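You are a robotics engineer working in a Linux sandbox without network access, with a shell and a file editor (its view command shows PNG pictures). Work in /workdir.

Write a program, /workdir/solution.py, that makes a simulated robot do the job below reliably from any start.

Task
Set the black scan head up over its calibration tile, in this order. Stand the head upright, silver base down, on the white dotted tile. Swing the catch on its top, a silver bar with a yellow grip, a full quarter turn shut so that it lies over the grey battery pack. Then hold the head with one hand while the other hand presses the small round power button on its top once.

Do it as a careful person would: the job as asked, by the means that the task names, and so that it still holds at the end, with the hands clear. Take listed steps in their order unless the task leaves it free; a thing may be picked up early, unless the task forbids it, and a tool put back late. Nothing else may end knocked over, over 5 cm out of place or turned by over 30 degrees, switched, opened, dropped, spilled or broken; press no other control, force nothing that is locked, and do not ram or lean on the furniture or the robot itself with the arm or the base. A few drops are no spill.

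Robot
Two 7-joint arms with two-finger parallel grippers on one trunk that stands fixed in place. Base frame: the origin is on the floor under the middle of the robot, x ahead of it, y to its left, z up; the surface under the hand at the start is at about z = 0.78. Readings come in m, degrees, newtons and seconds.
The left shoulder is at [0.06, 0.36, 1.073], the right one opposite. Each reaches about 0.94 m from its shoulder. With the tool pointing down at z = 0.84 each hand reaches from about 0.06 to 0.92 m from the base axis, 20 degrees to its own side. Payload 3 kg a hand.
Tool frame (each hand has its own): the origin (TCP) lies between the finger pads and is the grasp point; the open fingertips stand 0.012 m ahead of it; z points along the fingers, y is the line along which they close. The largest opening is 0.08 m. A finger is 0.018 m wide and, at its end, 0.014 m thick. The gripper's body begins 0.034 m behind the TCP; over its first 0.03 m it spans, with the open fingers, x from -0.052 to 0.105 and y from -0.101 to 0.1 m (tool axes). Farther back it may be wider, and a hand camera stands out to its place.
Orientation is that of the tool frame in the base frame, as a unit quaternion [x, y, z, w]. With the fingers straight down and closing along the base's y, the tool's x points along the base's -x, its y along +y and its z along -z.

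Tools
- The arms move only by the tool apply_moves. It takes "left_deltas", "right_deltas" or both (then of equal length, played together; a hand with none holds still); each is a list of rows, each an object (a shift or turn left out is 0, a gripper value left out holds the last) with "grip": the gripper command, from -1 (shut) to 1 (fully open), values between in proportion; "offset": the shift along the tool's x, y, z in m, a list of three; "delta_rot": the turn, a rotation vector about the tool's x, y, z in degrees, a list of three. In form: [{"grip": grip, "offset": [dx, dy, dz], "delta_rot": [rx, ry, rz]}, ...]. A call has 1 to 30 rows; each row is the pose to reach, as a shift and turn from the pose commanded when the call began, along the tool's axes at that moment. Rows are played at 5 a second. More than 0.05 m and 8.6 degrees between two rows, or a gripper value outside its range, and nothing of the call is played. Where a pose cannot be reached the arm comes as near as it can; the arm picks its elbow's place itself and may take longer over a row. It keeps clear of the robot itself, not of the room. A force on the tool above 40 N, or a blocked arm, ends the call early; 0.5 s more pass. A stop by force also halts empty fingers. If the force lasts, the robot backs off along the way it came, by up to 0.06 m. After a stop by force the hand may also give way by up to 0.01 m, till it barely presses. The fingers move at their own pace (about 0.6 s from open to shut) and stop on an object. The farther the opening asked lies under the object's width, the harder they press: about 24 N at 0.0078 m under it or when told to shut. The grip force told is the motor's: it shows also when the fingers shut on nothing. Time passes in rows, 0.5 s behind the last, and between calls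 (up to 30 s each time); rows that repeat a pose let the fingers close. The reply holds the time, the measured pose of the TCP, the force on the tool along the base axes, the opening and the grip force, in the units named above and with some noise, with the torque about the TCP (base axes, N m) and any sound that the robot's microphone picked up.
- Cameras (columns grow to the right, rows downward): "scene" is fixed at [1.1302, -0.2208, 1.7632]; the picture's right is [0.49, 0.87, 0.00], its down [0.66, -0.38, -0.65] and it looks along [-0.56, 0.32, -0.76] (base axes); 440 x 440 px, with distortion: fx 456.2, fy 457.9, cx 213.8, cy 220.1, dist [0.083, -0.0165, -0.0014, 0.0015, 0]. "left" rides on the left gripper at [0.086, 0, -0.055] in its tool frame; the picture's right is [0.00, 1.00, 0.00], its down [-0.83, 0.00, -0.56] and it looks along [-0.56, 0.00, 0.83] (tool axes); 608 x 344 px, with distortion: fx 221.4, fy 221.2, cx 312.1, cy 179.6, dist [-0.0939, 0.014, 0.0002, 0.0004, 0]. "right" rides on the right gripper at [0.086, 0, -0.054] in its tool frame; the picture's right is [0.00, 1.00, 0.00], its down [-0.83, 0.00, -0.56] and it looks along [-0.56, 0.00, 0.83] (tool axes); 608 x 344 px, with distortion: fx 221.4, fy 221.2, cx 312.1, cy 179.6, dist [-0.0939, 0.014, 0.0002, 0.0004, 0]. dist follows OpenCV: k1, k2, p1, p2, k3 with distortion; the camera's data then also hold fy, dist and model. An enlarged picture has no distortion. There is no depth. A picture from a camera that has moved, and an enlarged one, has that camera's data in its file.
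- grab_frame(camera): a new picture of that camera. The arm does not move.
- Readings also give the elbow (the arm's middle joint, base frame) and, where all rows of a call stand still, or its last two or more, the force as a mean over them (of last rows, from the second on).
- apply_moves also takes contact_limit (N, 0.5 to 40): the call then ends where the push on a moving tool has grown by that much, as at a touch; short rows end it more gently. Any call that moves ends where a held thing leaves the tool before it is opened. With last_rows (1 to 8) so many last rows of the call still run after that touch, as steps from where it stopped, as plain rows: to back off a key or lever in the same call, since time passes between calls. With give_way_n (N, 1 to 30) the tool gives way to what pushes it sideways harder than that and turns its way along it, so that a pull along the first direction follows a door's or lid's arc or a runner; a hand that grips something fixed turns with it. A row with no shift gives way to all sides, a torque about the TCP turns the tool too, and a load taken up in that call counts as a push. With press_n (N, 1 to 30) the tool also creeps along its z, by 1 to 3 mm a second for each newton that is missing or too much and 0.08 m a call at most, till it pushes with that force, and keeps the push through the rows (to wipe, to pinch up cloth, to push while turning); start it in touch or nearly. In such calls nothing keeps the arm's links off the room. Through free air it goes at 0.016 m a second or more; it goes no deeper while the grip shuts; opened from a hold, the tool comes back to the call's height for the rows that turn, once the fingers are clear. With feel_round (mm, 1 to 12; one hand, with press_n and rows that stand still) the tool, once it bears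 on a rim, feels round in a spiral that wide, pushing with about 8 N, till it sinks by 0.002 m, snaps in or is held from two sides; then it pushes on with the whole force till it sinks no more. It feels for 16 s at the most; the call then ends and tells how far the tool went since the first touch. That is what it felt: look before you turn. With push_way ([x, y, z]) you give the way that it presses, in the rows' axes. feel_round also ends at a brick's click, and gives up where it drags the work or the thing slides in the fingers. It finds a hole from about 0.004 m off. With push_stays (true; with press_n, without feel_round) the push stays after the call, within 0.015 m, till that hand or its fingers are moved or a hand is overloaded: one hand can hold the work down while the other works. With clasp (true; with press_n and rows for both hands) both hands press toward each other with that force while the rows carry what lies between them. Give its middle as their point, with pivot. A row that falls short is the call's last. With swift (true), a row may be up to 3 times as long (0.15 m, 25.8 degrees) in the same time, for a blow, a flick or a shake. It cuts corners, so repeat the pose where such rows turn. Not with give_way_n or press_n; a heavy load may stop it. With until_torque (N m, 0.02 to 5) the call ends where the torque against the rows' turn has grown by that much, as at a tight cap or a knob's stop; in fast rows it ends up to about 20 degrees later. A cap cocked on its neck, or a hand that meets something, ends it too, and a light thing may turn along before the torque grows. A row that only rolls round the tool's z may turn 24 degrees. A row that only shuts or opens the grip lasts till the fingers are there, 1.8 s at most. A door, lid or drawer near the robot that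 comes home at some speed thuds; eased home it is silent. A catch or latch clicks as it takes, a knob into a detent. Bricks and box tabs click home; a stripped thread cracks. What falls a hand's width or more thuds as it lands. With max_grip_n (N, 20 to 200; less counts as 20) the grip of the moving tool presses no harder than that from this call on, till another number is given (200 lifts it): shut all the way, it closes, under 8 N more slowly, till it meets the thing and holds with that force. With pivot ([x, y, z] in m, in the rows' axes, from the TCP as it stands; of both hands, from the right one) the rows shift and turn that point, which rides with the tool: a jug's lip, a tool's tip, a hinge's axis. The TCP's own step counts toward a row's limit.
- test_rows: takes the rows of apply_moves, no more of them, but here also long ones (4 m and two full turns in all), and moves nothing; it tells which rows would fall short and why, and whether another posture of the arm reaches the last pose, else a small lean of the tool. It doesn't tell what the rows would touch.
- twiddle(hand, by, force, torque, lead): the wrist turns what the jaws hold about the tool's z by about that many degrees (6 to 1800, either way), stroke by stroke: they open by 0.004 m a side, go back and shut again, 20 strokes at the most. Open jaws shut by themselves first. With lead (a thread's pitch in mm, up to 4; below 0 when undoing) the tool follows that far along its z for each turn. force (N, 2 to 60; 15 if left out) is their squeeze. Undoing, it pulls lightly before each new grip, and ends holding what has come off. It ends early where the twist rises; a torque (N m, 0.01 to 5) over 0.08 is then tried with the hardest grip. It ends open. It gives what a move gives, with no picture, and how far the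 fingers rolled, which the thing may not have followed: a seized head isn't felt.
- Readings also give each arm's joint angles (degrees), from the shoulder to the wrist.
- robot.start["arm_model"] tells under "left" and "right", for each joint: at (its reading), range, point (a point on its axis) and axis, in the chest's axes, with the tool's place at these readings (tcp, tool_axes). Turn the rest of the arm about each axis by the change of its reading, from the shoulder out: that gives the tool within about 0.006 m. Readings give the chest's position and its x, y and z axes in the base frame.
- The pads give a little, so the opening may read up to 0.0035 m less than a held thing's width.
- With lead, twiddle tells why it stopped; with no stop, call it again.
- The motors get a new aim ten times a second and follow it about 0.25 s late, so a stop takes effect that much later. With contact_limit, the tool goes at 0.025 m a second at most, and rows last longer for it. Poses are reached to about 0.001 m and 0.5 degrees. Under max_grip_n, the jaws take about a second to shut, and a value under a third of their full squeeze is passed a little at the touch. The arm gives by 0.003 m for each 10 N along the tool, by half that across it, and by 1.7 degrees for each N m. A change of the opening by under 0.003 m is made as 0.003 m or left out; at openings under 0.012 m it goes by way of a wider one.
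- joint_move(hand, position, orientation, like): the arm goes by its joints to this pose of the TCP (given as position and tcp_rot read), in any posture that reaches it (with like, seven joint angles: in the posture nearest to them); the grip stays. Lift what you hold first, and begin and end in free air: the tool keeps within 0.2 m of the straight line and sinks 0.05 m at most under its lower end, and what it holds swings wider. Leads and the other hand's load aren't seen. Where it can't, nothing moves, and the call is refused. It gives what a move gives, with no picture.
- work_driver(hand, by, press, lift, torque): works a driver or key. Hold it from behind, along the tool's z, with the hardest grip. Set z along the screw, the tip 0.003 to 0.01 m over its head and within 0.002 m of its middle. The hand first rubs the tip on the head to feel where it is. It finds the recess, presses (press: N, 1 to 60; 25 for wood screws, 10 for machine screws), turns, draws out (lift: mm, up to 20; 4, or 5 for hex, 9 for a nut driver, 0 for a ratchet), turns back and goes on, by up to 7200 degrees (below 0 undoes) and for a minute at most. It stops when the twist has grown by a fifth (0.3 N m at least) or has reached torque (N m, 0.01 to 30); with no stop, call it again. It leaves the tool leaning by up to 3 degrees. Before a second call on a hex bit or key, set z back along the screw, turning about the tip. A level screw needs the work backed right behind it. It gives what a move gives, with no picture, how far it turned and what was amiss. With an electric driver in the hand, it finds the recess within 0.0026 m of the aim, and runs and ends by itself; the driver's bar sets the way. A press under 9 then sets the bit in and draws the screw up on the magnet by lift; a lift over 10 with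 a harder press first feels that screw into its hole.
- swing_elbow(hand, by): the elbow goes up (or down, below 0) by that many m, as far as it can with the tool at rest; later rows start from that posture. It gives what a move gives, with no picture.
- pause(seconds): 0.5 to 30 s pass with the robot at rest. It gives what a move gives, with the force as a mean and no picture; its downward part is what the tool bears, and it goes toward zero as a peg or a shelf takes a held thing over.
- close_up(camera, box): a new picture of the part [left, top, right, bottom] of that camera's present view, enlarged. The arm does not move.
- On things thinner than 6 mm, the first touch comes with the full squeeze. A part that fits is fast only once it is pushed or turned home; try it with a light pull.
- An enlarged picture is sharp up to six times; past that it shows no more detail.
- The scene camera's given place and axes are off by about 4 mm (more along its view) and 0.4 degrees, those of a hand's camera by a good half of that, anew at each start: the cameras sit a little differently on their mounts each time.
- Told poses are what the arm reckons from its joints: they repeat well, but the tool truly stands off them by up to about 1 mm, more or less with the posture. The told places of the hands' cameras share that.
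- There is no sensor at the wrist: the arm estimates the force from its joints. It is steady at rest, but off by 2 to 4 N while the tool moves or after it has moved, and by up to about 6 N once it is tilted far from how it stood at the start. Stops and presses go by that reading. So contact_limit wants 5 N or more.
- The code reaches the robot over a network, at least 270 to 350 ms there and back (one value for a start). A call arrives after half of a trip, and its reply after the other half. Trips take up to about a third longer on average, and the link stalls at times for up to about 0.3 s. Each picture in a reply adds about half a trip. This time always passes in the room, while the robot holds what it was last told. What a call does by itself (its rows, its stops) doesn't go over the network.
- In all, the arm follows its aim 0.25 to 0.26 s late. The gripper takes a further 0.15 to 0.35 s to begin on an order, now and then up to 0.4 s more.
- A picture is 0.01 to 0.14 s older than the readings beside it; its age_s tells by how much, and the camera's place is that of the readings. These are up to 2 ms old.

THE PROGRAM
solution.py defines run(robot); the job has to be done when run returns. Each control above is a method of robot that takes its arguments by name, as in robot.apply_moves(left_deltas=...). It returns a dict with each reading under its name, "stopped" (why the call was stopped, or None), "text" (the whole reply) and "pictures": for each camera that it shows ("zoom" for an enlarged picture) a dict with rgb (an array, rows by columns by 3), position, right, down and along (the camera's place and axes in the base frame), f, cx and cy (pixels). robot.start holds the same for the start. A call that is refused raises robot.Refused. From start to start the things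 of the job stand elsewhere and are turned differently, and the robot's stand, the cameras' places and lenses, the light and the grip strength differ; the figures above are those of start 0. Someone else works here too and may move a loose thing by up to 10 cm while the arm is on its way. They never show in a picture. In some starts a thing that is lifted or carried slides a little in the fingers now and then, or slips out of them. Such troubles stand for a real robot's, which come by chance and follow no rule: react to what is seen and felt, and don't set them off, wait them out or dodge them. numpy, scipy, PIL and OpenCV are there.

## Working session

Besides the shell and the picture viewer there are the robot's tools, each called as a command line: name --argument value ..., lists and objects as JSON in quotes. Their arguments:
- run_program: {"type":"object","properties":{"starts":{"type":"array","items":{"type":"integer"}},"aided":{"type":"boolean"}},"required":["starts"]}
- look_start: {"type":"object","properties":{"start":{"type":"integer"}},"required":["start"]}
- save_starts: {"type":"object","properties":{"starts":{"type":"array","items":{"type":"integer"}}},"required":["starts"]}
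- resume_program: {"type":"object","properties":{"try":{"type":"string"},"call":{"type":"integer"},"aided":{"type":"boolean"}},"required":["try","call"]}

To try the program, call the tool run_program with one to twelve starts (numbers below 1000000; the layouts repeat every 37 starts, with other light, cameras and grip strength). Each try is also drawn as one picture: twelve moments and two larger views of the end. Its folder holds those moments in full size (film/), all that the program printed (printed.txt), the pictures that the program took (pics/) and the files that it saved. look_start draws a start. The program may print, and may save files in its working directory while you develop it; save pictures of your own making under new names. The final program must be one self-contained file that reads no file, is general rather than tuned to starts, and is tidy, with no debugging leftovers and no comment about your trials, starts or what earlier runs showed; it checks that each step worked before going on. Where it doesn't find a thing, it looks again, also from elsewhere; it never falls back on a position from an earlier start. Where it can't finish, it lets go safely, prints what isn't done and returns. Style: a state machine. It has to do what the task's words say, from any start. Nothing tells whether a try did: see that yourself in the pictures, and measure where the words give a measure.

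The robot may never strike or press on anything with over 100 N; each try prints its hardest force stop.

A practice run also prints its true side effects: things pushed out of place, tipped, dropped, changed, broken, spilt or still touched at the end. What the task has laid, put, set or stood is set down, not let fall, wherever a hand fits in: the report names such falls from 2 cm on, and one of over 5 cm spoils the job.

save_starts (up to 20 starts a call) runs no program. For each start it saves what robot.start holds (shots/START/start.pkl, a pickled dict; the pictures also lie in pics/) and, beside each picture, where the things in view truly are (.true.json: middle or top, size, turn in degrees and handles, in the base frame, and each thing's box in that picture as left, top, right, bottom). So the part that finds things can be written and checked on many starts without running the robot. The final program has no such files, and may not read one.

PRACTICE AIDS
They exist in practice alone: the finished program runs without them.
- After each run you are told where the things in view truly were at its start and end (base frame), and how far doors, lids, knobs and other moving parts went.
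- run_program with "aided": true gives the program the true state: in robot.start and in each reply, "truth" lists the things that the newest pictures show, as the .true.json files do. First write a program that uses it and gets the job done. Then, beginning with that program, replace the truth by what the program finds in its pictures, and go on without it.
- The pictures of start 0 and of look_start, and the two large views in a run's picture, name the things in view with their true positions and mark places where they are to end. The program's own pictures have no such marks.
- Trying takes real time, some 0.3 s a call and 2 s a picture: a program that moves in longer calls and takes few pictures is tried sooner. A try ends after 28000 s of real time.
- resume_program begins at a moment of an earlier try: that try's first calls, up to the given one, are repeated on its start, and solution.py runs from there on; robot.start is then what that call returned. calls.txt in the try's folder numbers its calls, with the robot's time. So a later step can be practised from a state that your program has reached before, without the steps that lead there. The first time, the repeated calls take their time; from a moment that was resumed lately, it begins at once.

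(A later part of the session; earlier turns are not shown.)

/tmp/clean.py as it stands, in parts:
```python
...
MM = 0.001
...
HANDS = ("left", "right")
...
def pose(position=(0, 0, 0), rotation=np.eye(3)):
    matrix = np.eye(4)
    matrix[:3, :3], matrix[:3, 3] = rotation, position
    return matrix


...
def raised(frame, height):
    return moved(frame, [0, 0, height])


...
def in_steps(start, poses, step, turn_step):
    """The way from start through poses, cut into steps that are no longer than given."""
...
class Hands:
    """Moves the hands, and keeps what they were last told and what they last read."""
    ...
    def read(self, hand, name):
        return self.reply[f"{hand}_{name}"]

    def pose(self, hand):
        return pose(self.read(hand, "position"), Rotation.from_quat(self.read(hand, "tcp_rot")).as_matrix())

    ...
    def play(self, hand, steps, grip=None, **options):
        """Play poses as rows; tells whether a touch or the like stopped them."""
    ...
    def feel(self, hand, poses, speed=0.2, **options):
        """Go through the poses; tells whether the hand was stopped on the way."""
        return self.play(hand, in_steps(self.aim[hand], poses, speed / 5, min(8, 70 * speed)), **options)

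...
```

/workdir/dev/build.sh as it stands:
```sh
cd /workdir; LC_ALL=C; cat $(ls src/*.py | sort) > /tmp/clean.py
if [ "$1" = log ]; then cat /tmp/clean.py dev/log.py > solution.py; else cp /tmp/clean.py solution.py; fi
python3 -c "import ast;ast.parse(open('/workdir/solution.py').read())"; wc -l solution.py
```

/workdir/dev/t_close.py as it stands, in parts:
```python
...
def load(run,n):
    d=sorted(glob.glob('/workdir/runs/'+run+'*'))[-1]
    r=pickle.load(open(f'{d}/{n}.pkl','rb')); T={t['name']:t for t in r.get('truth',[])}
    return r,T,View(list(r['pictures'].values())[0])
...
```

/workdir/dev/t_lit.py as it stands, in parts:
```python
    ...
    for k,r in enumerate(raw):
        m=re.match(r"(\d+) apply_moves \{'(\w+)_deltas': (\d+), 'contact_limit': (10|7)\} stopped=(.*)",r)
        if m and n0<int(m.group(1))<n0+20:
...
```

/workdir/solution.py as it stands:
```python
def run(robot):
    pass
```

```bash
cd /workdir && cat > dev/ex26.py <<'E'


def run(robot):
    H=Hands(robot); hand='left'; hover=H.aim[hand].copy(); ims=[]
    def lit(tag):
        heard=[l for l in H.reply['text'].splitlines() if l.startswith('heard')]; z=H.pose(hand)[2,3]-hover[2,3]; f=H.read(hand,'ft_force')[2]; st=bool(H.reply['stopped']); t=H.reply['clock']
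        H.feel(hand,[hover,raised(hover,.07)],.12); heard+=['|']+[l for l in H.reply['text'].splitlines() if l.startswith('heard')]
        a=robot.grab_frame(camera=hand)['pictures'][hand]['rgb']; c=a.astype(int); n=((c[...,1:].min(-1)-c[...,0])>50).sum()
        ims.append(cv2.resize(a,(304,172))); print(tag,'z %.1f'%(z*1e3),f,st,heard,'cyan',n)
        H.feel(hand,[hover],.08)
    lit('none')
    for k in range(5):
        H.feel(hand,[raised(hover,-.023)],.0075,contact_limit=10)
        if k==0: print(H.reply['text'])
        lit('as now')
    for depth,rows in ((.0185,1),(.0185,1),(.0195,1),(.0195,10),(.0195,20)):
        H.feel(hand,[raised(hover,-.012)],.05); H.play(hand,[raised(hover,-depth)]*rows+[raised(hover,-.012)]); lit('tap %s %d'%(depth,rows))
    ims+=[ims[0]*0]*(-len(ims)%4)
    cv2.imwrite('look.png',np.vstack([np.hstack(ims[i:i+4]) for i in range(0,len(ims),4)])[...,::-1])
E
sh dev/build.sh; cat dev/ex26.py >> solution.py
```

```text
1697 solution.py
```

resume_program --try "runs/036_start238" --call 103 --aided true

```text
start 238: the program ran to its end; ended at 243 s after 48 calls; force stops 1, the hardest at 40 N; side effects: calibration tile was pushed out of place; scan head is still touched; picture: runs/039_start238/film.png
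truly, at the start (base frame, m): black scan head middle [0.461, -0.078, 0.868], turned 65.0 degrees; calibration tile middle [0.881, 0.273, 0.788], turned -37.0 degrees; pack catch lever middle [0.473, -0.082, 0.964], turned to 90.0 degrees (shut 0.0, open 90.0); scan head power button middle [0.464, -0.026, 0.923], slid to -0.0 (shut 0.0, open 0.002); battery pack middle [0.445, -0.113, 0.939], turned 65.0 degrees
truly, at the end (base frame, m): black scan head middle [0.631, 0.11, 0.884], turned 124.0 degrees; calibration tile middle [0.629, 0.112, 0.788], turned -57.0 degrees; pack catch lever middle [0.637, 0.101, 0.98], turned to 0.0 degrees (shut 0.0, open 90.0); scan head power button middle [0.588, 0.14, 0.939], slid to -0.0 (shut 0.0, open 0.002); battery pack middle [0.652, 0.079, 0.955], turned 124.0 degrees; marker pen middle [0.672, -0.318, 0.789], turned 147.0 degrees; wire brush middle [0.576, -0.371, 0.8], turned 139.0 degrees
truly, parts that move: pack catch lever turns from 0 (shut) to 90 (open) degrees: 90 at the start, -0 to 90 on the way, 0 at the end; scan head power button slides from 0 (shut) to 2 (open) mm: -0 at the start, -0 to 1.5 on the way, -0 at the end
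none z 0.0 -0.6 False ['|'] cyan 171
clock: 174.1
left_position: [0.5881, 0.1405, 0.9545]
left_tcp_rot: [0.222, 0.939, -0.061, 0.254]
left_ft_force: [1.8, 1.3, 0.0]
left_wrist_torque: [-0.17, -0.07, -0.1]
left_opening: 0.0
left_grip_force: 17.4
left_joint angles: [11.5, 7.7, 12.3, 141.3, 9.8, 0.9, -13.0]
left_elbow: [0.1761, 0.3179, 1.3751]
right_position: [0.6668, 0.0559, 0.9202]
right_tcp_rot: [0.386, 0.723, 0.271, -0.505]
right_ft_force: [-0.2, -1.0, 0.7]
right_wrist_torque: [0.34, -0.11, -0.11]
right_opening: 0.0741
right_grip_force: 21.6
right_joint angles: [4.8, 61.2, 25.5, 64.2, 45.7, 81.9, 60.6]
right_elbow: [0.3689, -0.2981, 1.1599]
left joints allow a turn about the tool's z of: [260.0, -180.0]
chest position: [-0.0001, 0.0, 1.0732]
chest axes: [[1.0, 0.0, 0.0001], [0.0, 1.0, 0.0], [-0.0001, 0.0, 1.0]]
heard: click
stopped in row 16 (left hand): the force on the tool changed by as much as was asked; the commanded pose now lies on the row's line, as far along as the tool got
as now z -16.2 0.0 True ['heard: click', '|'] cyan 0
as now z -16.4 0.9 True ['heard: click', '|'] cyan 0
as now z -16.4 0.5 True ['heard: click', '|'] cyan 155
as now z -16.4 0.0 True ['heard: click', '|'] cyan 0
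as now z -16.6 1.4 True ['heard: click', '|'] cyan 175
tap 0.0185 1 z -12.5 -1.0 False ['heard: click', '|'] cyan 136
tap 0.0185 1 z -12.7 -0.6 False ['heard: click', '|'] cyan 0
tap 0.0195 1 z -12.6 -1.5 False ['heard: click', '|'] cyan 124
tap 0.0195 10 z -12.6 -1.6 False ['heard: click', '|'] cyan 173
tap 0.0195 20 z -16.6 0.3 True ['heard: click', '|'] cyan 167
```

View /workdir/runs/039_start238/look.png

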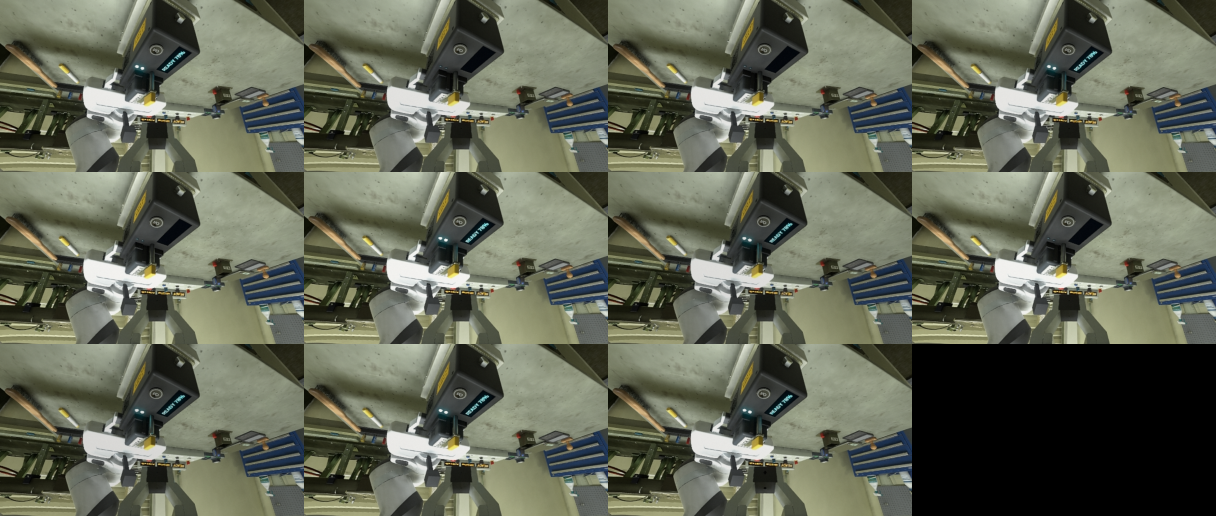

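```bash
cd /workdir && sed -n '103,152p' runs/039_start238/calls.txt | tr '\n' ';' | sed 's/apply_moves/m/g; s/grab_frame/g/g'; python3 - <<'E'
import json
for t in json.load(open('/workdir/shots/227/pics/000_left.true.json'))['things']:
    if 'power' in t['name'] or 'pack' in t['name']: print(t)
E
```

```text
103 166.2 s m;104 167.8 s m;105 168.1 s g;106 170.0 s m;107 174.1 s m;108 175.8 s m;109 176.1 s g;110 178.0 s m;111 182.1 s m;112 183.7 s m;113 184.0 s g;114 186.1 s m;115 190.2 s m;116 191.8 s m;117 192.1 s g;118 194.0 s m;119 198.1 s m;120 199.7 s m;121 199.9 s g;122 201.9 s m;123 205.9 s m;124 207.5 s m;125 207.8 s g;126 209.7 s m;127 210.9 s m;128 212.1 s m;129 213.7 s m;130 213.9 s g;131 215.9 s m;132 217.1 s m;133 218.2 s m;134 219.8 s m;135 220.1 s g;136 222.1 s m;137 223.2 s m;138 224.4 s m;139 226.0 s m;140 226.3 s g;141 228.2 s m;142 229.4 s m;143 232.4 s m;144 234.0 s m;145 234.3 s g;146 236.2 s m;147 237.4 s m;148 238.6 s m;149 240.2 s m;150 240.5 s g;151 242.4 s m;{'name': 'pack catch lever', 'centre': [0.658, 0.12, 0.964], 'handles': [[0.649, 0.121, 0.969]], 'moves': 'turns', 'axis': [0.0, 0.0, 1.0], 'pivot': [0.646, 0.121, 0.959], 'now': 90.0, 'shut_open': [0.0, 90.0], 'box': [184, 115, 200, 145]}
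{'name': 'scan head power button', 'centre': [0.631, 0.169, 0.923], 'handles': [[0.631, 0.169, 0.924]], 'moves': 'slides', 'axis': [0.0, 0.0, -1.0], 'now': -0.0, 'shut_open': [0.0, 0.002], 'box': [218, 99, 229, 109]}
{'name': 'battery pack', 'centre': [0.643, 0.082, 0.939], 'size': [0.065, 0.046, 0.034], 'yaw': 85.0, 'tilt': 0, 'foot_top_z': [0.922, 0.956], 'box': [151, 98, 196, 131]}
```

```bash
cd /workdir && cat > dev/ex26.py <<'E'


def run(robot):
    H=Hands(robot); hand='left'; hover=H.aim[hand].copy()
    def note():
        heard=''.join(l[6:] for l in H.reply['text'].splitlines() if l.startswith('heard')); z=H.pose(hand)[2,3]-hover[2,3]; f=H.read(hand,'ft_force')[2]
        r=robot.grab_frame(camera=hand); c=r['pictures'][hand]['rgb'].astype(int); n=((c[...,1:].min(-1)-c[...,0])>50).sum()
        b=[t['now'] for t in r['truth'] if 'power' in t['name']]
        return '%.1f/%.0fN/%s/%s%s'%(z*1e3,f,b and b[0],'L' if n>30 else 'd',heard.upper())
    H.feel(hand,[raised(hover,-.012)],.05); print(note())
    lo,hi=raised(hover,-.0185),raised(hover,-.012)
    H.play(hand,[lo]*2+[hi]*4+[lo]*2+[hi]*3); print('two presses',note())
    for k in range(3):
        out=[]
        for d in (14,15,15.5,16,16.5,17,17.5,18,18.5,18.5,18.5,18,17,16.5,16,15,12):
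            H.play(hand,[raised(hover,-d*MM)]); out.append(note())
        print(' '.join(out))
E
sh dev/build.sh; cat dev/ex26.py >> solution.py
```

```text
1697 solution.py
```

resume_program --try "runs/036_start238" --call 103 --aided true

```text
start 238: the program ran to its end; ended at 243 s after 106 calls; force stops 0; side effects: calibration tile was pushed out of place; scan head is still touched; picture: runs/040_start238/film.png
truly, at the start (base frame, m): black scan head middle [0.461, -0.078, 0.868], turned 65.0 degrees; calibration tile middle [0.881, 0.273, 0.788], turned -37.0 degrees; pack catch lever middle [0.473, -0.082, 0.964], turned to 90.0 degrees (shut 0.0, open 90.0); scan head power button middle [0.464, -0.026, 0.923], slid to -0.0 (shut 0.0, open 0.002); battery pack middle [0.445, -0.113, 0.939], turned 65.0 degrees
truly, at the end (base frame, m): black scan head middle [0.631, 0.11, 0.884], turned 124.0 degrees; calibration tile middle [0.629, 0.112, 0.788], turned -57.0 degrees; pack catch lever middle [0.637, 0.101, 0.98], turned to 0.0 degrees (shut 0.0, open 90.0); scan head power button middle [0.588, 0.14, 0.939], slid to -0.0 (shut 0.0, open 0.002); battery pack middle [0.652, 0.079, 0.955], turned 124.0 degrees; marker pen middle [0.672, -0.318, 0.789], turned 147.0 degrees; wire brush middle [0.576, -0.371, 0.8], turned 139.0 degrees
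truly, parts that move: pack catch lever turns from 0 (shut) to 90 (open) degrees: 90 at the start, 0 to 90 on the way, 0 at the end; scan head power button slides from 0 (shut) to 2 (open) mm: -0 at the start, -0 to 1.5 on the way, -0 at the end
-12.4/-0N/-0.0/L
two presses -12.5/-1N/-0.0/L CLICK, CLICK
-14.8/-1N/-0.0/L -15.4/0N/0.0002/L CLICK -15.2/0N/0.0003/L -15.8/0N/0.0009/d -16.5/1N/0.0015/d -16.6/2N/0.0015/d -16.6/2N/0.0015/d -16.6/4N/0.0015/d -16.6/4N/0.0015/d -16.6/4N/0.0015/d -16.6/4N/0.0015/d -16.6/3N/0.0015/d -16.6/2N/0.0015/d -16.3/0N/0.0012/d -16.2/0N/0.0012/d -15.0/-0N/0.0/d -12.9/-2N/-0.0/d
-13.9/-1N/-0.0/d -15.1/-1N/-0.0/d -15.4/0N/0.0006/L CLICK -15.5/0N/0.0007/L -16.3/0N/0.0013/L -16.6/2N/0.0015/L -16.6/2N/0.0015/L -16.7/4N/0.0015/L -16.7/4N/0.0015/L -16.7/4N/0.0015/L -16.7/4N/0.0015/L -16.7/4N/0.0015/L -16.6/2N/0.0015/L -16.4/0N/0.0013/L -16.2/0N/0.0012/L -15.1/-1N/-0.0/L -12.3/-1N/-0.0/L
-14.3/-0N/-0.0/L -14.9/-0N/-0.0/L -15.7/1N/0.0006/d CLICK -15.8/1N/0.0007/d -16.3/2N/0.0013/d -16.6/2N/0.0015/d -16.6/2N/0.0015/d -16.7/5N/0.0015/d -16.7/5N/0.0015/d -16.7/5N/0.0015/d -16.7/5N/0.0015/d -16.7/5N/0.0015/d -16.6/3N/0.0015/d -16.4/1N/0.0013/d -16.2/1N/0.0012/d -14.9/0N/0.0/d -12.0/-1N/-0.0/d
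```

```bash
cd /workdir && cat > dev/ex26.py <<'E'


def run(robot):
    H=Hands(robot); hand=max(HANDS,key=lambda h:-H.read(h,'opening')); hover=H.aim[hand].copy(); press=raised(hover,-.015)
    def note():
        heard=''.join(l[6:] for l in H.reply['text'].splitlines() if l.startswith('heard')).count('click'); st=bool(H.reply['stopped'])
        n=0
        for cam in (hand,):
            c=robot.grab_frame(camera=cam)['pictures'][cam]['rgb'].astype(int); n+=((c[...,1:].min(-1)-c[...,0])>50).sum()
        return '%d:%d%s'%(heard,n,'S' if st else '')
    H.feel(hand,[raised(press,.004)],.05); print(note())
    for name,step,depth in (('5mm/s',1,4),('5mm/s deep',1,7),('2.5mm/s',.5,4)):
        out=[]
        for k in range(12):
            down=in_steps(H.aim[hand],[raised(press,-depth*MM)],step*MM*1.001,8)
            H.play(hand,down+down[-1:]*2+[raised(press,.004)]); out.append(note())
        print(name,' '.join(out))
    out=[]
    for k in range(12):
        H.feel(hand,[raised(press,-.008)],.0075,contact_limit=10); a=note(); H.feel(hand,[raised(press,.004)],.12); out.append(a[0]+note()[1:]+a[-1:]*(a[-1]=='S'))
    print('old',' '.join(out))
E
sh dev/build.sh; cat dev/ex26.py >> solution.py; grep -n "contact_limit': 10" runs/032_start242/raw.txt runs/028_start63/raw.txt | cut -c1-100
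```

```text
1697 solution.py
runs/032_start242/raw.txt:65:54 apply_moves {'left_deltas': 10, 'contact_limit': 10} stopped=stopped
runs/032_start242/raw.txt:71:58 apply_moves {'left_deltas': 6, 'contact_limit': 10} stopped=stopped 
runs/032_start242/raw.txt:124:92 apply_moves {'left_deltas': 16, 'contact_limit': 10} stopped=stoppe
runs/028_start63/raw.txt:21:19 apply_moves {'left_deltas': 9, 'contact_limit': 10} stopped=stopped i
runs/028_start63/raw.txt:77:63 apply_moves {'right_deltas': 9, 'contact_limit': 10} stopped=stopped 
runs/028_start63/raw.txt:132:99 apply_moves {'left_deltas': 16, 'contact_limit': 10} stopped=stopped
```

resume_program --try "runs/036_start238" --call 103

```text
start 238: the program ran to its end; ended at 371 s after 122 calls; force stops 0; side effects: calibration tile was pushed out of place; scan head is still touched; picture: runs/041_start238/film.png
truly, at the start (base frame, m): black scan head middle [0.461, -0.078, 0.868], turned 65.0 degrees; calibration tile middle [0.881, 0.273, 0.788], turned -37.0 degrees; pack catch lever middle [0.473, -0.082, 0.964], turned to 90.0 degrees (shut 0.0, open 90.0); scan head power button middle [0.464, -0.026, 0.923], slid to -0.0 (shut 0.0, open 0.002); battery pack middle [0.445, -0.113, 0.939], turned 65.0 degrees
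truly, at the end (base frame, m): black scan head middle [0.631, 0.11, 0.884], turned 124.0 degrees; calibration tile middle [0.629, 0.112, 0.788], turned -57.0 degrees; pack catch lever middle [0.637, 0.101, 0.98], turned to 0.0 degrees (shut 0.0, open 90.0); scan head power button middle [0.588, 0.14, 0.939], slid to -0.0 (shut 0.0, open 0.002); battery pack middle [0.652, 0.079, 0.955], turned 124.0 degrees; marker pen middle [0.672, -0.318, 0.789], turned 147.0 degrees; wire brush middle [0.576, -0.371, 0.8], turned 139.0 degrees
truly, parts that move: pack catch lever turns from 0 (shut) to 90 (open) degrees: 90 at the start, 0 to 90 on the way, 0 at the end; scan head power button slides from 0 (shut) to 2 (open) mm: -0 at the start, -0 to 1.5 on the way, -0 at the end
0:153
5mm/s 1:0 1:130 1:0 1:162 1:0 1:172 1:177 1:149 1:0 1:0 1:149 1:0
5mm/s deep 1:120 1:0 1:118 1:132 1:0 1:143 1:0 1:128 1:0 1:163 1:0 1:156
2.5mm/s 1:0 1:162 1:0 1:168 1:0 1:150 1:0 1:202 1:0 1:180 1:0 1:139
old 1:0S 1:101S 1:0S 1:156S 1:0S 1:187S 1:0S 1:0S 1:0S 1:135S 1:135S 1:0S
```

```bash
cd /workdir && cat > dev/ex26.py <<'E'


def run(robot):
    H=Hands(robot); hand=max(HANDS,key=lambda h:-H.read(h,'opening')); hover=H.aim[hand].copy(); press=raised(hover,-.015)
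    def lit():
        c=robot.grab_frame(camera=hand)['pictures'][hand]['rgb'].astype(int); return ((c[...,1:].min(-1)-c[...,0])>50).sum()>30
    def clicks(): return ''.join(l[6:] for l in H.reply['text'].splitlines() if l.startswith('heard')).count('click')
    H.feel(hand,[raised(press,.003)],.05); last=lit(); out={}
    for k in range(18):
        for step,up in ((.25,7),(.5,.5),(1,7),(2,7),(3.5,7)):
            H.play(hand,in_steps(H.aim[hand],[raised(press,-3.5*MM)],step*MM*1.001,8)); a=clicks(); s=bool(H.reply['stopped']); low=lit()
            H.play(hand,in_steps(H.aim[hand],[raised(press,.003)],up*MM*1.001,8)); b=clicks(); now=lit()
            out.setdefault((step*5,up*5),[]).append(('.' if low!=last else 'M')+('' if now==low else 'R')+('' if (a,b)==(1,0) else '%d%d'%(a,b))+'S'*s); last=now
    for k,v in out.items(): print(k,' '.join(v))
E
sh dev/build.sh; cat dev/ex26.py >> solution.py
```

```text
1697 solution.py
```

resume_program --try "runs/036_start238" --call 103

```text
start 238: the program ran to its end; ended at 634 s after 362 calls; force stops 0; side effects: calibration tile was pushed out of place; scan head is still touched; picture: runs/042_start238/film.png
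truly, at the start (base frame, m): black scan head middle [0.461, -0.078, 0.868], turned 65.0 degrees; calibration tile middle [0.881, 0.273, 0.788], turned -37.0 degrees; pack catch lever middle [0.473, -0.082, 0.964], turned to 90.0 degrees (shut 0.0, open 90.0); scan head power button middle [0.464, -0.026, 0.923], slid to -0.0 (shut 0.0, open 0.002); battery pack middle [0.445, -0.113, 0.939], turned 65.0 degrees
truly, at the end (base frame, m): black scan head middle [0.631, 0.11, 0.884], turned 124.0 degrees; calibration tile middle [0.629, 0.112, 0.788], turned -57.0 degrees; pack catch lever middle [0.637, 0.101, 0.98], turned to 0.0 degrees (shut 0.0, open 90.0); scan head power button middle [0.588, 0.14, 0.939], slid to -0.0 (shut 0.0, open 0.002); battery pack middle [0.652, 0.079, 0.955], turned 124.0 degrees; marker pen middle [0.672, -0.318, 0.789], turned 147.0 degrees; wire brush middle [0.576, -0.371, 0.8], turned 139.0 degrees
truly, parts that move: pack catch lever turns from 0 (shut) to 90 (open) degrees: 90 at the start, 0 to 90 on the way, 0 at the end; scan head power button slides from 0 (shut) to 2 (open) mm: -0 at the start, -0 to 1.5 on the way, -0 at the end
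(1.25, 35) . M20 . . . . . . . . . . . . . . . .
(2.5, 2.5) . . . M . . . . M . . . . . . . . M
(5, 35) . . . . . . . . . . M . . . . . . .
(10, 35) . . . . . . M . . M . . . . . . . .
(17.5, 35) . . . M . . . . . . . . . M . . . .
```

```bash
cd /workdir && cat > dev/ex26.py <<'E'


def run(robot):
    H=Hands(robot); hand=max(HANDS,key=lambda h:-H.read(h,'opening')); hover=H.aim[hand].copy(); press=raised(hover,-.015)
    def look():
        r=robot.grab_frame(camera=hand); c=r['pictures'][hand]['rgb'].astype(int)
        return ((c[...,1:].min(-1)-c[...,0])>50).sum()>30,round(1e4*[t['now'] for t in r['truth'] if 'power' in t['name']][0])
    def clicks(): return ''.join(l[6:] for l in H.reply['text'].splitlines() if l.startswith('heard')).count('click')
    H.feel(hand,[raised(press,.001)],.05); last,_=look()
    for k in range(36):
        out=[]
        for d in (.2,.55,.9,1.3,3,-1.2):
            H.play(hand,[raised(press,-d*MM)]); c=clicks(); l,q=look(); out.append('%d%s%s'%(q,'c'*c,'T'*int(l!=last))); last=l
        print(' '.join(out),end=' | ' if k%3<2 else '\n')
E
sh dev/build.sh; cat dev/ex26.py >> solution.py
```

```text
1697 solution.py
```

resume_program --try "runs/036_start238" --call 103 --aided true

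```text
start 238: the program ran to its end; ended at 472 s after 434 calls; force stops 0; side effects: calibration tile was pushed out of place; scan head is still touched; scan button is still touched; picture: runs/043_start238/film.png
truly, at the start (base frame, m): black scan head middle [0.461, -0.078, 0.868], turned 65.0 degrees; calibration tile middle [0.881, 0.273, 0.788], turned -37.0 degrees; pack catch lever middle [0.473, -0.082, 0.964], turned to 90.0 degrees (shut 0.0, open 90.0); scan head power button middle [0.464, -0.026, 0.923], slid to -0.0 (shut 0.0, open 0.002); battery pack middle [0.445, -0.113, 0.939], turned 65.0 degrees
truly, at the end (base frame, m): black scan head middle [0.631, 0.11, 0.884], turned 124.0 degrees; calibration tile middle [0.629, 0.112, 0.788], turned -57.0 degrees; pack catch lever middle [0.637, 0.101, 0.98], turned to 0.0 degrees (shut 0.0, open 90.0); scan head power button middle [0.588, 0.14, 0.937], slid to 0.0013 (shut 0.0, open 0.002); battery pack middle [0.652, 0.079, 0.955], turned 124.0 degrees; marker pen middle [0.672, -0.318, 0.789], turned 147.0 degrees; wire brush middle [0.576, -0.371, 0.8], turned 139.0 degrees
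truly, parts that move: pack catch lever turns from 0 (shut) to 90 (open) degrees: 90 at the start, 0 to 90 on the way, 0 at the end; scan head power button slides from 0 (shut) to 2 (open) mm: -0 at the start, -0 to 1.5 on the way, 1.3 at the end
2 4 10cT 10 15 0 | 2 3 10cT 10 15 0 | 2 3 10cT 10 15 0
2 3 10cT 10 15 0 | 2 10cT 10 15 15 0 | 2 10cT 10 15 15 0
2 10cT 10 15 15 0 | 1 9cT 9 15 15 0 | 2 10cT 10 15 15 0
6 7T 13 13 15 0 | 6 7T 13 15 15 0 | 5 12T 12 15 15 0
6 13T 13 15 15 0 | 5 12T 12 15 15 1 | 7cT 13 13 15 15 1
7cT 13 13 15 15 0 | 12cT 12 15 15 15 5 | 10 10 15 15 15 5
10 11 15 15 15 5 | 10 11 15 15 15 5 | 11 11 15 15 15 5
10 15 15 15 15 5 | 11 15 15 15 15 5 | 10 15 15 15 15 5
11 15 15 15 15 5 | 10 15 15 15 15 5 | 10 15 15 15 15 5
10 15 15 15 15 5 | 15 15 15 15 15 5 | 15 15 15 15 15 5
15 15 15 15 15 5 | 15 15 15 15 15 5 | 15 15 15 15 15 4
15T 15 15 15 15 4 | 15 15 15 15 15 11 | 15 15 15 15 15 13
```

```bash
cd /workdir; ls; ls dev src; wc -l src/*; cat dev/build.sh; cat dev/ex26.py
```

```text
dev
pics
runs
shots
solution.py
src
start0
dev:
base.py
build.sh
cat.py
ed.py
ex1.py
ex10.py
ex11.py
ex2.py
ex20.py
ex21.py
ex22.py
ex23.py
ex24.py
ex25.py
ex26.py
ex3.py
ex4.py
ex5.py
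ex6.py
ex7.py
ex8.py
ex9.py
fault.py
faults.sh
force_turn.py
hist.py
l0.png
lib.py
log.py
mc_lib.py
moves.py
ortho.py
plans.sh
raw.py
s0.png
s1.png
s2.png
sheet.py
sum.py
summ.py
t_251.py
t_bench.py
t_bench2.py
t_close.py
t_coarse.py
t_diag.py
t_dist.py
t_drags.py
t_fine.py
t_fing.py
t_fk.py
t_force.py
t_hang.py
t_heads.py
t_ik.py
t_lit.py
t_mc.py
t_mn.py
t_over.py
t_plan.py
t_res.py
t_speck.py
t_tile.py
t_why.py
v.png
v1.png
v1.py
v2.py
v3.py

src:
a_base.py
b_vision.py
b_z_bench.py
c_arm.py
d_plan.py
e_hands.py
e_z_eyes.py
f_job.py
  147 src/a_base.py
  373 src/b_vision.py
   45 src/b_z_bench.py
  193 src/c_arm.py
  364 src/d_plan.py
   85 src/e_hands.py
   61 src/e_z_eyes.py
  429 src/f_job.py
 1697 total
cd /workdir; LC_ALL=C; cat $(ls src/*.py | sort) > /tmp/clean.py
if [ "$1" = log ]; then cat /tmp/clean.py dev/log.py > solution.py; else cp /tmp/clean.py solution.py; fi
python3 -c "import ast;ast.parse(open('/workdir/solution.py').read())"; wc -l solution.py


def run(robot):
    H=Hands(robot); hand=max(HANDS,key=lambda h:-H.read(h,'opening')); hover=H.aim[hand].copy(); press=raised(hover,-.015)
    def look():
        r=robot.grab_frame(camera=hand); c=r['pictures'][hand]['rgb'].astype(int)
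        return ((c[...,1:].min(-1)-c[...,0])>50).sum()>30,round(1e4*[t['now'] for t in r['truth'] if 'power' in t['name']][0])
    def clicks(): return ''.join(l[6:] for l in H.reply['text'].splitlines() if l.startswith('heard')).count('click')
    H.feel(hand,[raised(press,.001)],.05); last,_=look()
    for k in range(36):
        out=[]
        for d in (.2,.55,.9,1.3,3,-1.2):
            H.play(hand,[raised(press,-d*MM)]); c=clicks(); l,q=look(); out.append('%d%s%s'%(q,'c'*c,'T'*int(l!=last))); last=l
        print(' '.join(out),end=' | ' if k%3<2 else '\n')
```

```bash
cd /workdir; cat src/f_job.py
```

```text
# ---------------------------------------------------------------- the job

class Job:
    """The state machine. Each state does one step, looks at the result and returns the next state."""
    MAX_STATES, MAX_TROUBLES = 80, 10

    def __init__(self, robot):
        self.robot, self.hands = robot, Hands(robot)
        self.eyes = Eyes(robot, self.hands)
        self.arms = {hand: Arm(hand, robot.start) for hand in HANDS}
        self.planner = self.plan = self.way = self.carrier = self.grip = None
        self.head = self.tile = self.home = self.first_home = None
        self.angle, self.tile_distance = 90.0, np.inf
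        self.head_known = self.tile_known = self.home_fixed = False
        self.lit = self.lit_before_press = None
        self.latched = self.pressed = False

    def run(self):
        state, troubles = self.survey, 0
        for _ in range(self.MAX_STATES):
            try:
                self.way = None
                state = state()
            except (Trouble, self.robot.Refused) as trouble:
                print(f"{state.__name__}: {trouble}")
                troubles += 1
                if self.way:
                    self.planner.failures.append(self.way)
                state = self.recover if troubles < self.MAX_TROUBLES else None
            if state is None:
                break
        self.leave()

    # ------------------------------------------------------------ what is known

    def on_tile(self):
        return self.head[2, 3] > BENCH_Z + TILE_HEIGHT / 2 and tilt_of(self.head) < LEANING

    def stands_well(self):
        return self.on_tile() and apart(self.head, self.tile) < 0.015

    def note_head(self, seen):
        """Take a sighting of the head in. Its catch counts as shut only once it has been turned home."""
        self.head, self.head_known = seen.pose, True
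        if seen.distance < CLOSE and self.tile is not None and self.on_tile():
            self.tile_known = apart(self.head, self.tile) < TILE_HALF
        self.latched = self.latched and seen.angle < NEARLY_SHUT
        self.angle = 0.0 if self.latched else max(seen.angle, 2.0)
        self.lit = self.lit if seen.lit is None else seen.lit
        if self.lit_before_press is not None and self.lit != self.lit_before_press:
            self.pressed = True

    def note_tile(self, seen):
        """Take a sighting of the tile in, unless a nearer one still holds. Tells whether it has moved."""
        shifted = self.tile_known and apart(seen.pose, self.tile) > 0.008 + 0.012 * (seen.distance + self.tile_distance)
        if shifted or not self.tile_known or seen.distance < self.tile_distance:
            self.tile, self.tile_distance, self.tile_known = seen.pose, seen.distance, True
            self.home = self.home if self.home_fixed else self.tile
            self.first_home = self.tile if self.first_home is None else self.first_home
        return shifted

    def sight_head(self, hand):
        """Look at the head from close by; it must be about where it was thought to be."""
        thought = self.head
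        seen = self.eyes.head(hand, self.eyes.view(hand), (thought[:3, 3], 0.15), thought, self.angle)
        if seen is None:
            self.head_known = False
            raise Trouble("the head is not to be seen where it should be")
        self.note_head(seen)
        change = inverse(thought) @ self.head
        if np.hypot(*change[:2, 3]) > 0.025 or abs(change[2, 3]) > 0.01 or abs(yaw_of(change)) > 8:
            raise Trouble("the head stands elsewhere than it was thought to")

    def tile_has_moved(self, cameras):
        """Look for the tile with one camera after the other; None if none sees it."""
        for camera in cameras:
            seen = self.eyes.tile(camera, self.eyes.view(camera), (self.tile[:3, 3], 0.15), self.tile)
            if seen:
                return self.note_tile(seen)
        return None

    def sight_tile(self, hand):
        """Look at the tile from close by; it must be about where it was thought to be."""
        shifted = self.tile_has_moved([hand])
        self.tile_known = shifted is not None
        if shifted is not False:
            self.plan = None
            raise Trouble("the tile lies elsewhere than it was thought to")

    # ------------------------------------------------------------ parts of steps

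    def make_room(self, way):
        """Swing the other hand to where it is clear of the way and watches the tile."""
        other = other_than(way.hand)
        parking = self.planner.park(other, self.tile, way)
        if parking and abs(parking.poses[0] - self.hands.aim[other]).max() > 0.1:
            self.hands.swing(other, parking.poses[0], parking.posture)

    def rest(self, hand):
        """Swing the hand high up to its own side, unless it is still at work."""
        if self.hands.is_aloft(hand):
            way = self.arms[hand].rest()
            self.hands.swing(hand, way.poses[0], way.posture)

    def begin(self, way):
        """Bring the hand to the start of its way, and have the robot test the rest."""
        if self.hands.is_aloft(other_than(way.hand)):
            self.make_room(way)
        self.way = way
        self.hands.swing(way.hand, way.poses[0], way.posture)
        self.hands.test(way.hand, way.poses[1:])
        return way.hand

    def take_hold(self, hand, look, grip):
        """Come to the head, looking twice on the way, and shut the fingers on its body."""
        self.hands.go(hand, [look], grip=1)
        self.sight_head(hand)
        self.hands.go(hand, [backed(self.head @ grip, 0.05)], 0.12)
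        self.sight_head(hand)
        self.head_known = False
        self.hands.go(hand, [backed(self.head @ grip, 0.045)], 0.05)
        self.hands.edge_up(hand, self.head @ grip)
        self.hands.grip(hand, -1)
        self.check_hold(hand)

    def check_hold(self, hand):
        if not self.hands.holds_body(hand):
            raise Trouble("the head is not in the fingers")

    def regard_grip(self, hand):
        """See how the carried head hangs in the fingers. Gives the hand's pose in the frame of the righted head."""
        self.check_hold(hand)
        now = self.hands.pose(hand)
        head = held_head(self.eyes.view(hand), now @ inverse(self.grip), self.angle)
        if head is not None:
            self.grip = inverse(head) @ now
        return inverse(righted(now @ inverse(self.grip))) @ now

    def convey(self, hand, heads):
        """Carry the head through the poses as it hangs; to right it in the air would make it slide."""
        hanging = self.regard_grip(hand)
        if self.grip[2, 3] > HIGHEST_GRIP:
            raise Trouble("the head is sliding out of the fingers")
        self.hands.go(hand, [head @ hanging for head in heads[1:]], 0.08)

    def near_tile(self, hand, heads):
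        """Carry the head through the poses to short of the tile, and back out of its way if it has been moved."""
        self.convey(hand, heads)
        shifted = self.tile_has_moved([hand, other_than(hand), "scene"])
        if shifted is None:
            self.rest(other_than(hand))
            shifted = self.tile_has_moved(["scene", other_than(hand)])
        if shifted:
            self.plan, back, hanging = None, heads[::-1], self.regard_grip(hand)
            while len(back) > 1 and apart(back[-2], self.tile) > 0.14:
                back.pop()
            self.hands.go(hand, [head @ hanging for head in back], 0.08)
            raise Trouble("the tile has been moved")

    def lower(self, hand):
        """Go down until the carried head's weight is borne from below."""
        hands = self.hands
        hands.feel(hand, [at_height(hands.aim[hand], BENCH_Z + CARRY_GRIP[2, 3] - 0.006)], 0.02, contact_limit=10)
        hands.feel(hand, [raised(hands.aim[hand], -0.002)], 0.02)

    def set_down(self, hand):
        """Lower the carried head, right it on the edge that lands first, and open the fingers."""
        self.lower(hand)
        self.regard_grip(hand)
        head = self.hands.aim[hand] @ inverse(self.grip)
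        if tilt_of(head) > 2.5:
            self.hands.feel(hand, [righted(head) @ self.grip], 0.03)
            self.lower(hand)
        self.hands.grip(hand, 1)

    def draw_out(self, hand, aside=0.0):
        """Draw the carrier's open fingers out from under the catch, and rise if nothing hangs on them."""
        hands = self.hands
        axes = level(yaw=yaw_of(hands.aim[hand] @ inverse(CARRY_GRIP)))
        for _ in range(3):
            hands.feel(hand, [moved(hands.aim[hand], placed(axes, [0.03, -aside, 0]))], contact_limit=7)
            low = hands.aim[hand]
            if not hands.feel(hand, [moved(low, placed(axes, [0.03, 0, 0.06]))], contact_limit=7):
                self.carrier = None
                return
            hands.feel(hand, [low], 0.05)
        raise Trouble(f"the {hand} hand is caught on the head")

    def let_go(self, hand):
        """Put down what the hand holds, and take the hand up and away."""
        hands = self.hands
        if hands.aim[hand][2, 3] < ABOVE_HEAD - 0.02:
            if hand == self.carrier and hands.holds_body(hand):
                self.set_down(hand)
                self.draw_out(hand)
            elif hand == self.carrier:
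                hands.grip(hand, 1)
                self.draw_out(hand, 0.008)
            else:
                if hands.read(hand, "opening") > 0.003:
                    hands.grip(hand, 1)
                back = -hands.aim[hand][:3, 2] * [1, 1, 0]
                back *= 0.06 / max(np.linalg.norm(back), 0.5)
                hands.feel(hand, [moved(hands.aim[hand], back + [0, 0, 0.035])], 0.08)
            hands.feel(hand, [over(hands.aim[hand])], 0.08)
        self.carrier = None
        if not hands.is_aloft(hand):
            hands.feel(hand, [self.arms[hand].aloft(hands.aim[hand])], grip=1)

    def vantages(self):
        """Pictures from where the cameras are, then from more and more places over the bench."""
        unmoved = self.robot.start if self.hands.reply is self.robot.start else None
        yield [(camera, self.eyes.view(camera, unmoved)) for camera in (*HANDS, "scene")]
        for reach, outward in ((0.36, -20), (0.55, -15), (0.4, 20), (0.25, -45)):
            for hand, arm in self.arms.items():
                heading = outward * np.sign(arm.shoulder[1])
                frame = tool(arm.shoulder + reach * unit(heading) + [0, 0, 0.2], heading, 95, False)
                way = arm.way([frame], [], BOLD)
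                if way:
                    self.hands.swing(hand, frame, way.posture)
            yield [(camera, self.eyes.view(camera)) for camera in (*HANDS, "scene")]

    # ------------------------------------------------------------ states

    def survey(self):
        """Find the tile and the head. The tile cannot be seen while the head stands on it."""
        all_views, tile_seen = [], False
        for views in self.vantages():
            all_views += views
            for camera, view in views:
                if not (tile_seen and camera == "scene"):
                    seen = self.eyes.tile(camera, view, WORK_AREA, None)
                    tile_seen = tile_seen or bool(seen)
                    if seen:
                        self.note_tile(seen)
            heights = (BENCH_Z,) if tile_seen else (BENCH_Z, BENCH_Z + TILE_HEIGHT)
            for camera, view in views:
                if not self.head_known:
                    seen = self.eyes.head(camera, view, WORK_AREA, self.head, self.angle, heights)
                    if seen:
                        self.note_head(seen)
            if self.head_known and self.tile is not None and (tile_seen or apart(self.head, self.tile) < 0.15):
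                self.planner = self.planner or Planner(self.arms, Bench(all_views, self.head, self.tile))
                return self.decide if self.tile_known else self.uncover_tile
        print("Not found:", "the tile" if self.head_known else "the head, standing upright")
        return None

    def decide(self):
        """Choose the next step from how things stand."""
        planner = self.planner
        if not (planner and self.head_known and self.tile_known):
            self.plan = self.plan if self.tile_known else None
            return self.survey
        if self.stands_well():
            if self.latched and self.pressed:
                return self.push_tile if apart(self.tile, self.home) > LEEWAY + 0.005 else None
            if planner.will_do(self.tile, self.home, self.head, self.angle):
                return self.press_button if self.latched else self.shut_catch
            self.plan = None
        homes = [self.home, self.first_home] if apart(self.home, self.first_home) > 0.025 else [self.home]
        self.plan = (self.plan and planner.keep_to(self.plan, self.head, self.tile, self.home, self.angle)
                     or planner.choose(self.head, self.tile, homes, self.angle))
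        if self.plan is None:
            print("The arms cannot reach the head and the tile as the job needs.")
            return None
        if self.plan.home is not self.home:
            self.home, self.home_fixed = self.plan.home, True
        steps = {"carry": self.carry_head, "slide": self.slide_head, "drag": self.drag_tile}
        return steps[self.plan.way.choice["step"]]

    def uncover_tile(self):
        """Take the head well away when the tile is hidden and its place is in doubt."""
        self.plan = self.planner.aside(self.head, self.tile)
        return self.plan and self.carry_head

    def carry_head(self):
        """Lift the head a little, and stand it on the tile or at a stop on the bench."""
        way, hands = self.plan.way, self.hands
        hand, goal = self.begin(way), way.choice["goal"]
        on_tile = goal[2, 3] > BENCH_Z + TILE_HEIGHT / 2
        place = inverse(self.tile) @ goal
        self.take_hold(hand, way.poses[1], CARRY_GRIP)
        self.carrier, self.grip = hand, CARRY_GRIP
        start, end = at_height(level(*self.head[:3, 3], yaw_of(self.head)), CARRY_Z), at_height(goal, CARRY_Z)
        turn = way.choice["turn"] + wrap(yaw_of(end) - yaw_of(start) - way.choice["turn"])
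        hands.go(hand, [raised(hands.aim[hand], CARRY_Z - self.head[2, 3])], 0.05)
        if on_tile and not self.on_tile():
            share = max(1 - 0.19 / max(apart(start, end), MM), 0)
            short = level(*(start[:3, 3] * (1 - share) + end[:3, 3] * share), yaw_of(start) + turn * share)
            self.near_tile(hand, glide(start, short, turn * share))
            start, end, turn = short, at_height(self.tile @ place, CARRY_Z), turn * (1 - share)
        self.convey(hand, glide(start, end, turn))
        hands.go(hand, [end @ self.regard_grip(hand)], 0.05)
        self.head = at_height(end, goal[2, 3])
        self.tile_known &= not on_tile
        self.set_down(hand)
        self.draw_out(hand)
        hands.go(hand, [backed(self.head @ CARRY_GRIP, 0.12)], 0.1)
        return self.review(way)

    def slide_head(self):
        """Draw the head over the bench by its pack end, when its button end is out of reach."""
        way, hands = self.plan.way, self.hands
        hand, goal, grip = self.begin(way), way.choice["goal"], way.choice["grip"]
        self.take_hold(hand, way.poses[1], grip)
        hands.go(hand, [frame @ grip for frame in glide(self.head, goal)[1:]], 0.05)
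        hands.grip(hand, 1)
        self.head = goal
        hands.go(hand, way.poses[-3:-1], 0.1)
        return self.review(way)

    def drag_tile(self):
        """Draw the bare tile closer under the fingertips."""
        way, hands = self.plan.way, self.hands
        hand, goal, touch = self.begin(way), way.choice["goal"], way.choice["touch"]
        hands.go(hand, [way.poses[1]], grip=1)
        self.sight_tile(hand)
        hands.go(hand, [raised(self.tile @ touch, 0.06)], 0.12)
        self.sight_tile(hand)
        hands.go(hand, [raised(self.tile @ touch, 0.02)], 0.05, grip=way.choice["spread"])
        self.tile_known = False
        if not hands.feel(hand, [raised(self.tile @ touch, -0.008)], 0.02, contact_limit=7):
            raise Trouble("the fingers did not meet the tile")
        self.home_fixed = True
        down = {"press_n": 15, "push_way": (-hands.aim[hand][2, :3]).tolist()}
        hands.play(hand, [hands.aim[hand]] * 4, **down)
        for frame in glide(self.tile, goal)[1:]:
            hands.go(hand, [at_height(frame @ touch, hands.aim[hand][2, 3])], 0.05, **down)
            if hands.aim[hand][2, 3] < (frame @ touch)[2, 3] - TILE_HEIGHT / 2:
                raise Trouble("the fingers slid off the tile")
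        self.tile = goal
        hands.go(hand, [raised(hands.aim[hand], 0.025)], 0.05)
        hands.go(hand, [way.poses[-2]], grip=1)
        if self.tile_has_moved([hand]) is None:
            raise Trouble("the tile is not to be seen after it was drawn")
        hands.go(hand, [way.poses[-1]])
        return self.decide

    def shut_catch(self):
        """Take the yellow grip between the fingers and turn it about the catch's pivot."""
        way, hands = self.planner.catch(self.head, self.angle, BOLD), self.hands
        hand = self.begin(way)
        hands.go(hand, [way.poses[1]], grip=-0.2)
        self.sight_head(hand)
        _, *turning, away = catch_poses(self.head, self.angle, way.choice["grip"])
        self.head_known = False
        hands.go(hand, [backed(turning[0], 0.03)], 0.12)
        hands.edge_up(hand, turning[0])
        if not 0.004 < hands.grip(hand, -1) < 0.014:
            raise Trouble("the catch's grip is not in the fingers")
        clicks = hands.clicks
        hands.go(hand, turning[1:], 0.06)
        hands.grip(hand, -0.2)
        self.latched = hands.clicks > clicks or self.angle < NEARLY_SHUT
        hands.go(hand, [away], 0.1)
        return self.review(way)

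    def press_button(self):
        """Hold the head by its pack end, and press the button with the other hand's fingertips."""
        _, hold, press = self.planner.press(self.head, BOLD)
        hands, holder = self.hands, self.begin(hold)
        self.take_hold(holder, hold.poses[1], hold.choice["grip"])
        if self.latched and self.stands_well() and not self.pressed:
            presser = self.begin(press)
            wait, hover, pressed = press_poses(self.head, press.choice["press"])
            hands.go(presser, [wait], grip=-1)
            hands.go(presser, [hover], 0.08)
            self.check_hold(holder)
            self.lit_before_press, clicks = self.lit, hands.clicks
            for push in (10, 7):
                if not self.pressed:
                    hands.feel(presser, [pressed], 0.0075, contact_limit=push)
                    self.pressed = hands.clicks > clicks
            hands.go(presser, [hover, wait, press.poses[-1]], 0.12)
            hands.grip(presser, 1)
            self.make_room(hold)
        hands.grip(holder, 1)
        hands.go(holder, hold_poses(self.head, hold.choice["grip"])[1::-1], 0.1)
        return self.review(hold)

    def push_tile(self):
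        """Push the tile back to where it lay, with the head on it."""
        way, hands = self.planner.push(self.tile, self.home, self.head, BOLD), self.hands
        if way is None:
            return None
        hand = self.begin(way)
        hands.go(hand, way.poses[1:3], 0.12, grip=0.5)
        hands.edge_up(hand, way.poses[3])
        riding, self.head_known = inverse(self.head) @ self.tile, False
        hands.go(hand, way.poses[4:8], 0.04)
        shove = way.choice["goal"] @ inverse(way.choice["side"])
        self.tile, self.head = shove @ self.tile, shove @ self.head
        hands.go(hand, way.poses[8:], 0.12)
        if self.survey() is None:
            return None
        if self.on_tile():
            self.tile, self.tile_known = self.head @ riding, True
        return self.decide

    def review(self, way):
        """See what a step has done to the head, and rise."""
        self.sight_head(way.hand)
        self.hands.go(way.hand, way.poses[-1:], grip=1)
        return self.decide

    def recover(self):
        """Get the hands clear after trouble, and go on from what is known or can be seen."""
        for hand in sorted((hand for hand in HANDS if not self.hands.is_aloft(hand)), key=self.hands.holds_body):
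            self.rest(other_than(hand))
            self.let_go(hand)
        return self.decide

    def leave(self):
        """Let go of everything and tell what is not done."""
        try:
            self.recover()
        except (Trouble, self.robot.Refused) as trouble:
            print(f"The hands may not be clear: {trouble}")
        stands = self.head_known and self.tile is not None and self.stands_well()
        in_place = self.tile is None or (apart(self.tile, self.home) < 0.05
                                         and abs(wrap(yaw_of(self.tile) - yaw_of(self.home))) < 30)
        for done, what in ((stands, "the head stands on the tile"), (self.latched, "the catch is shut"),
                           (self.pressed, "the power button was pressed"), (in_place, "the tile is in its place")):
            print("Done:" if done else "NOT done:", what)


def run(robot):
    Job(robot).run()
```

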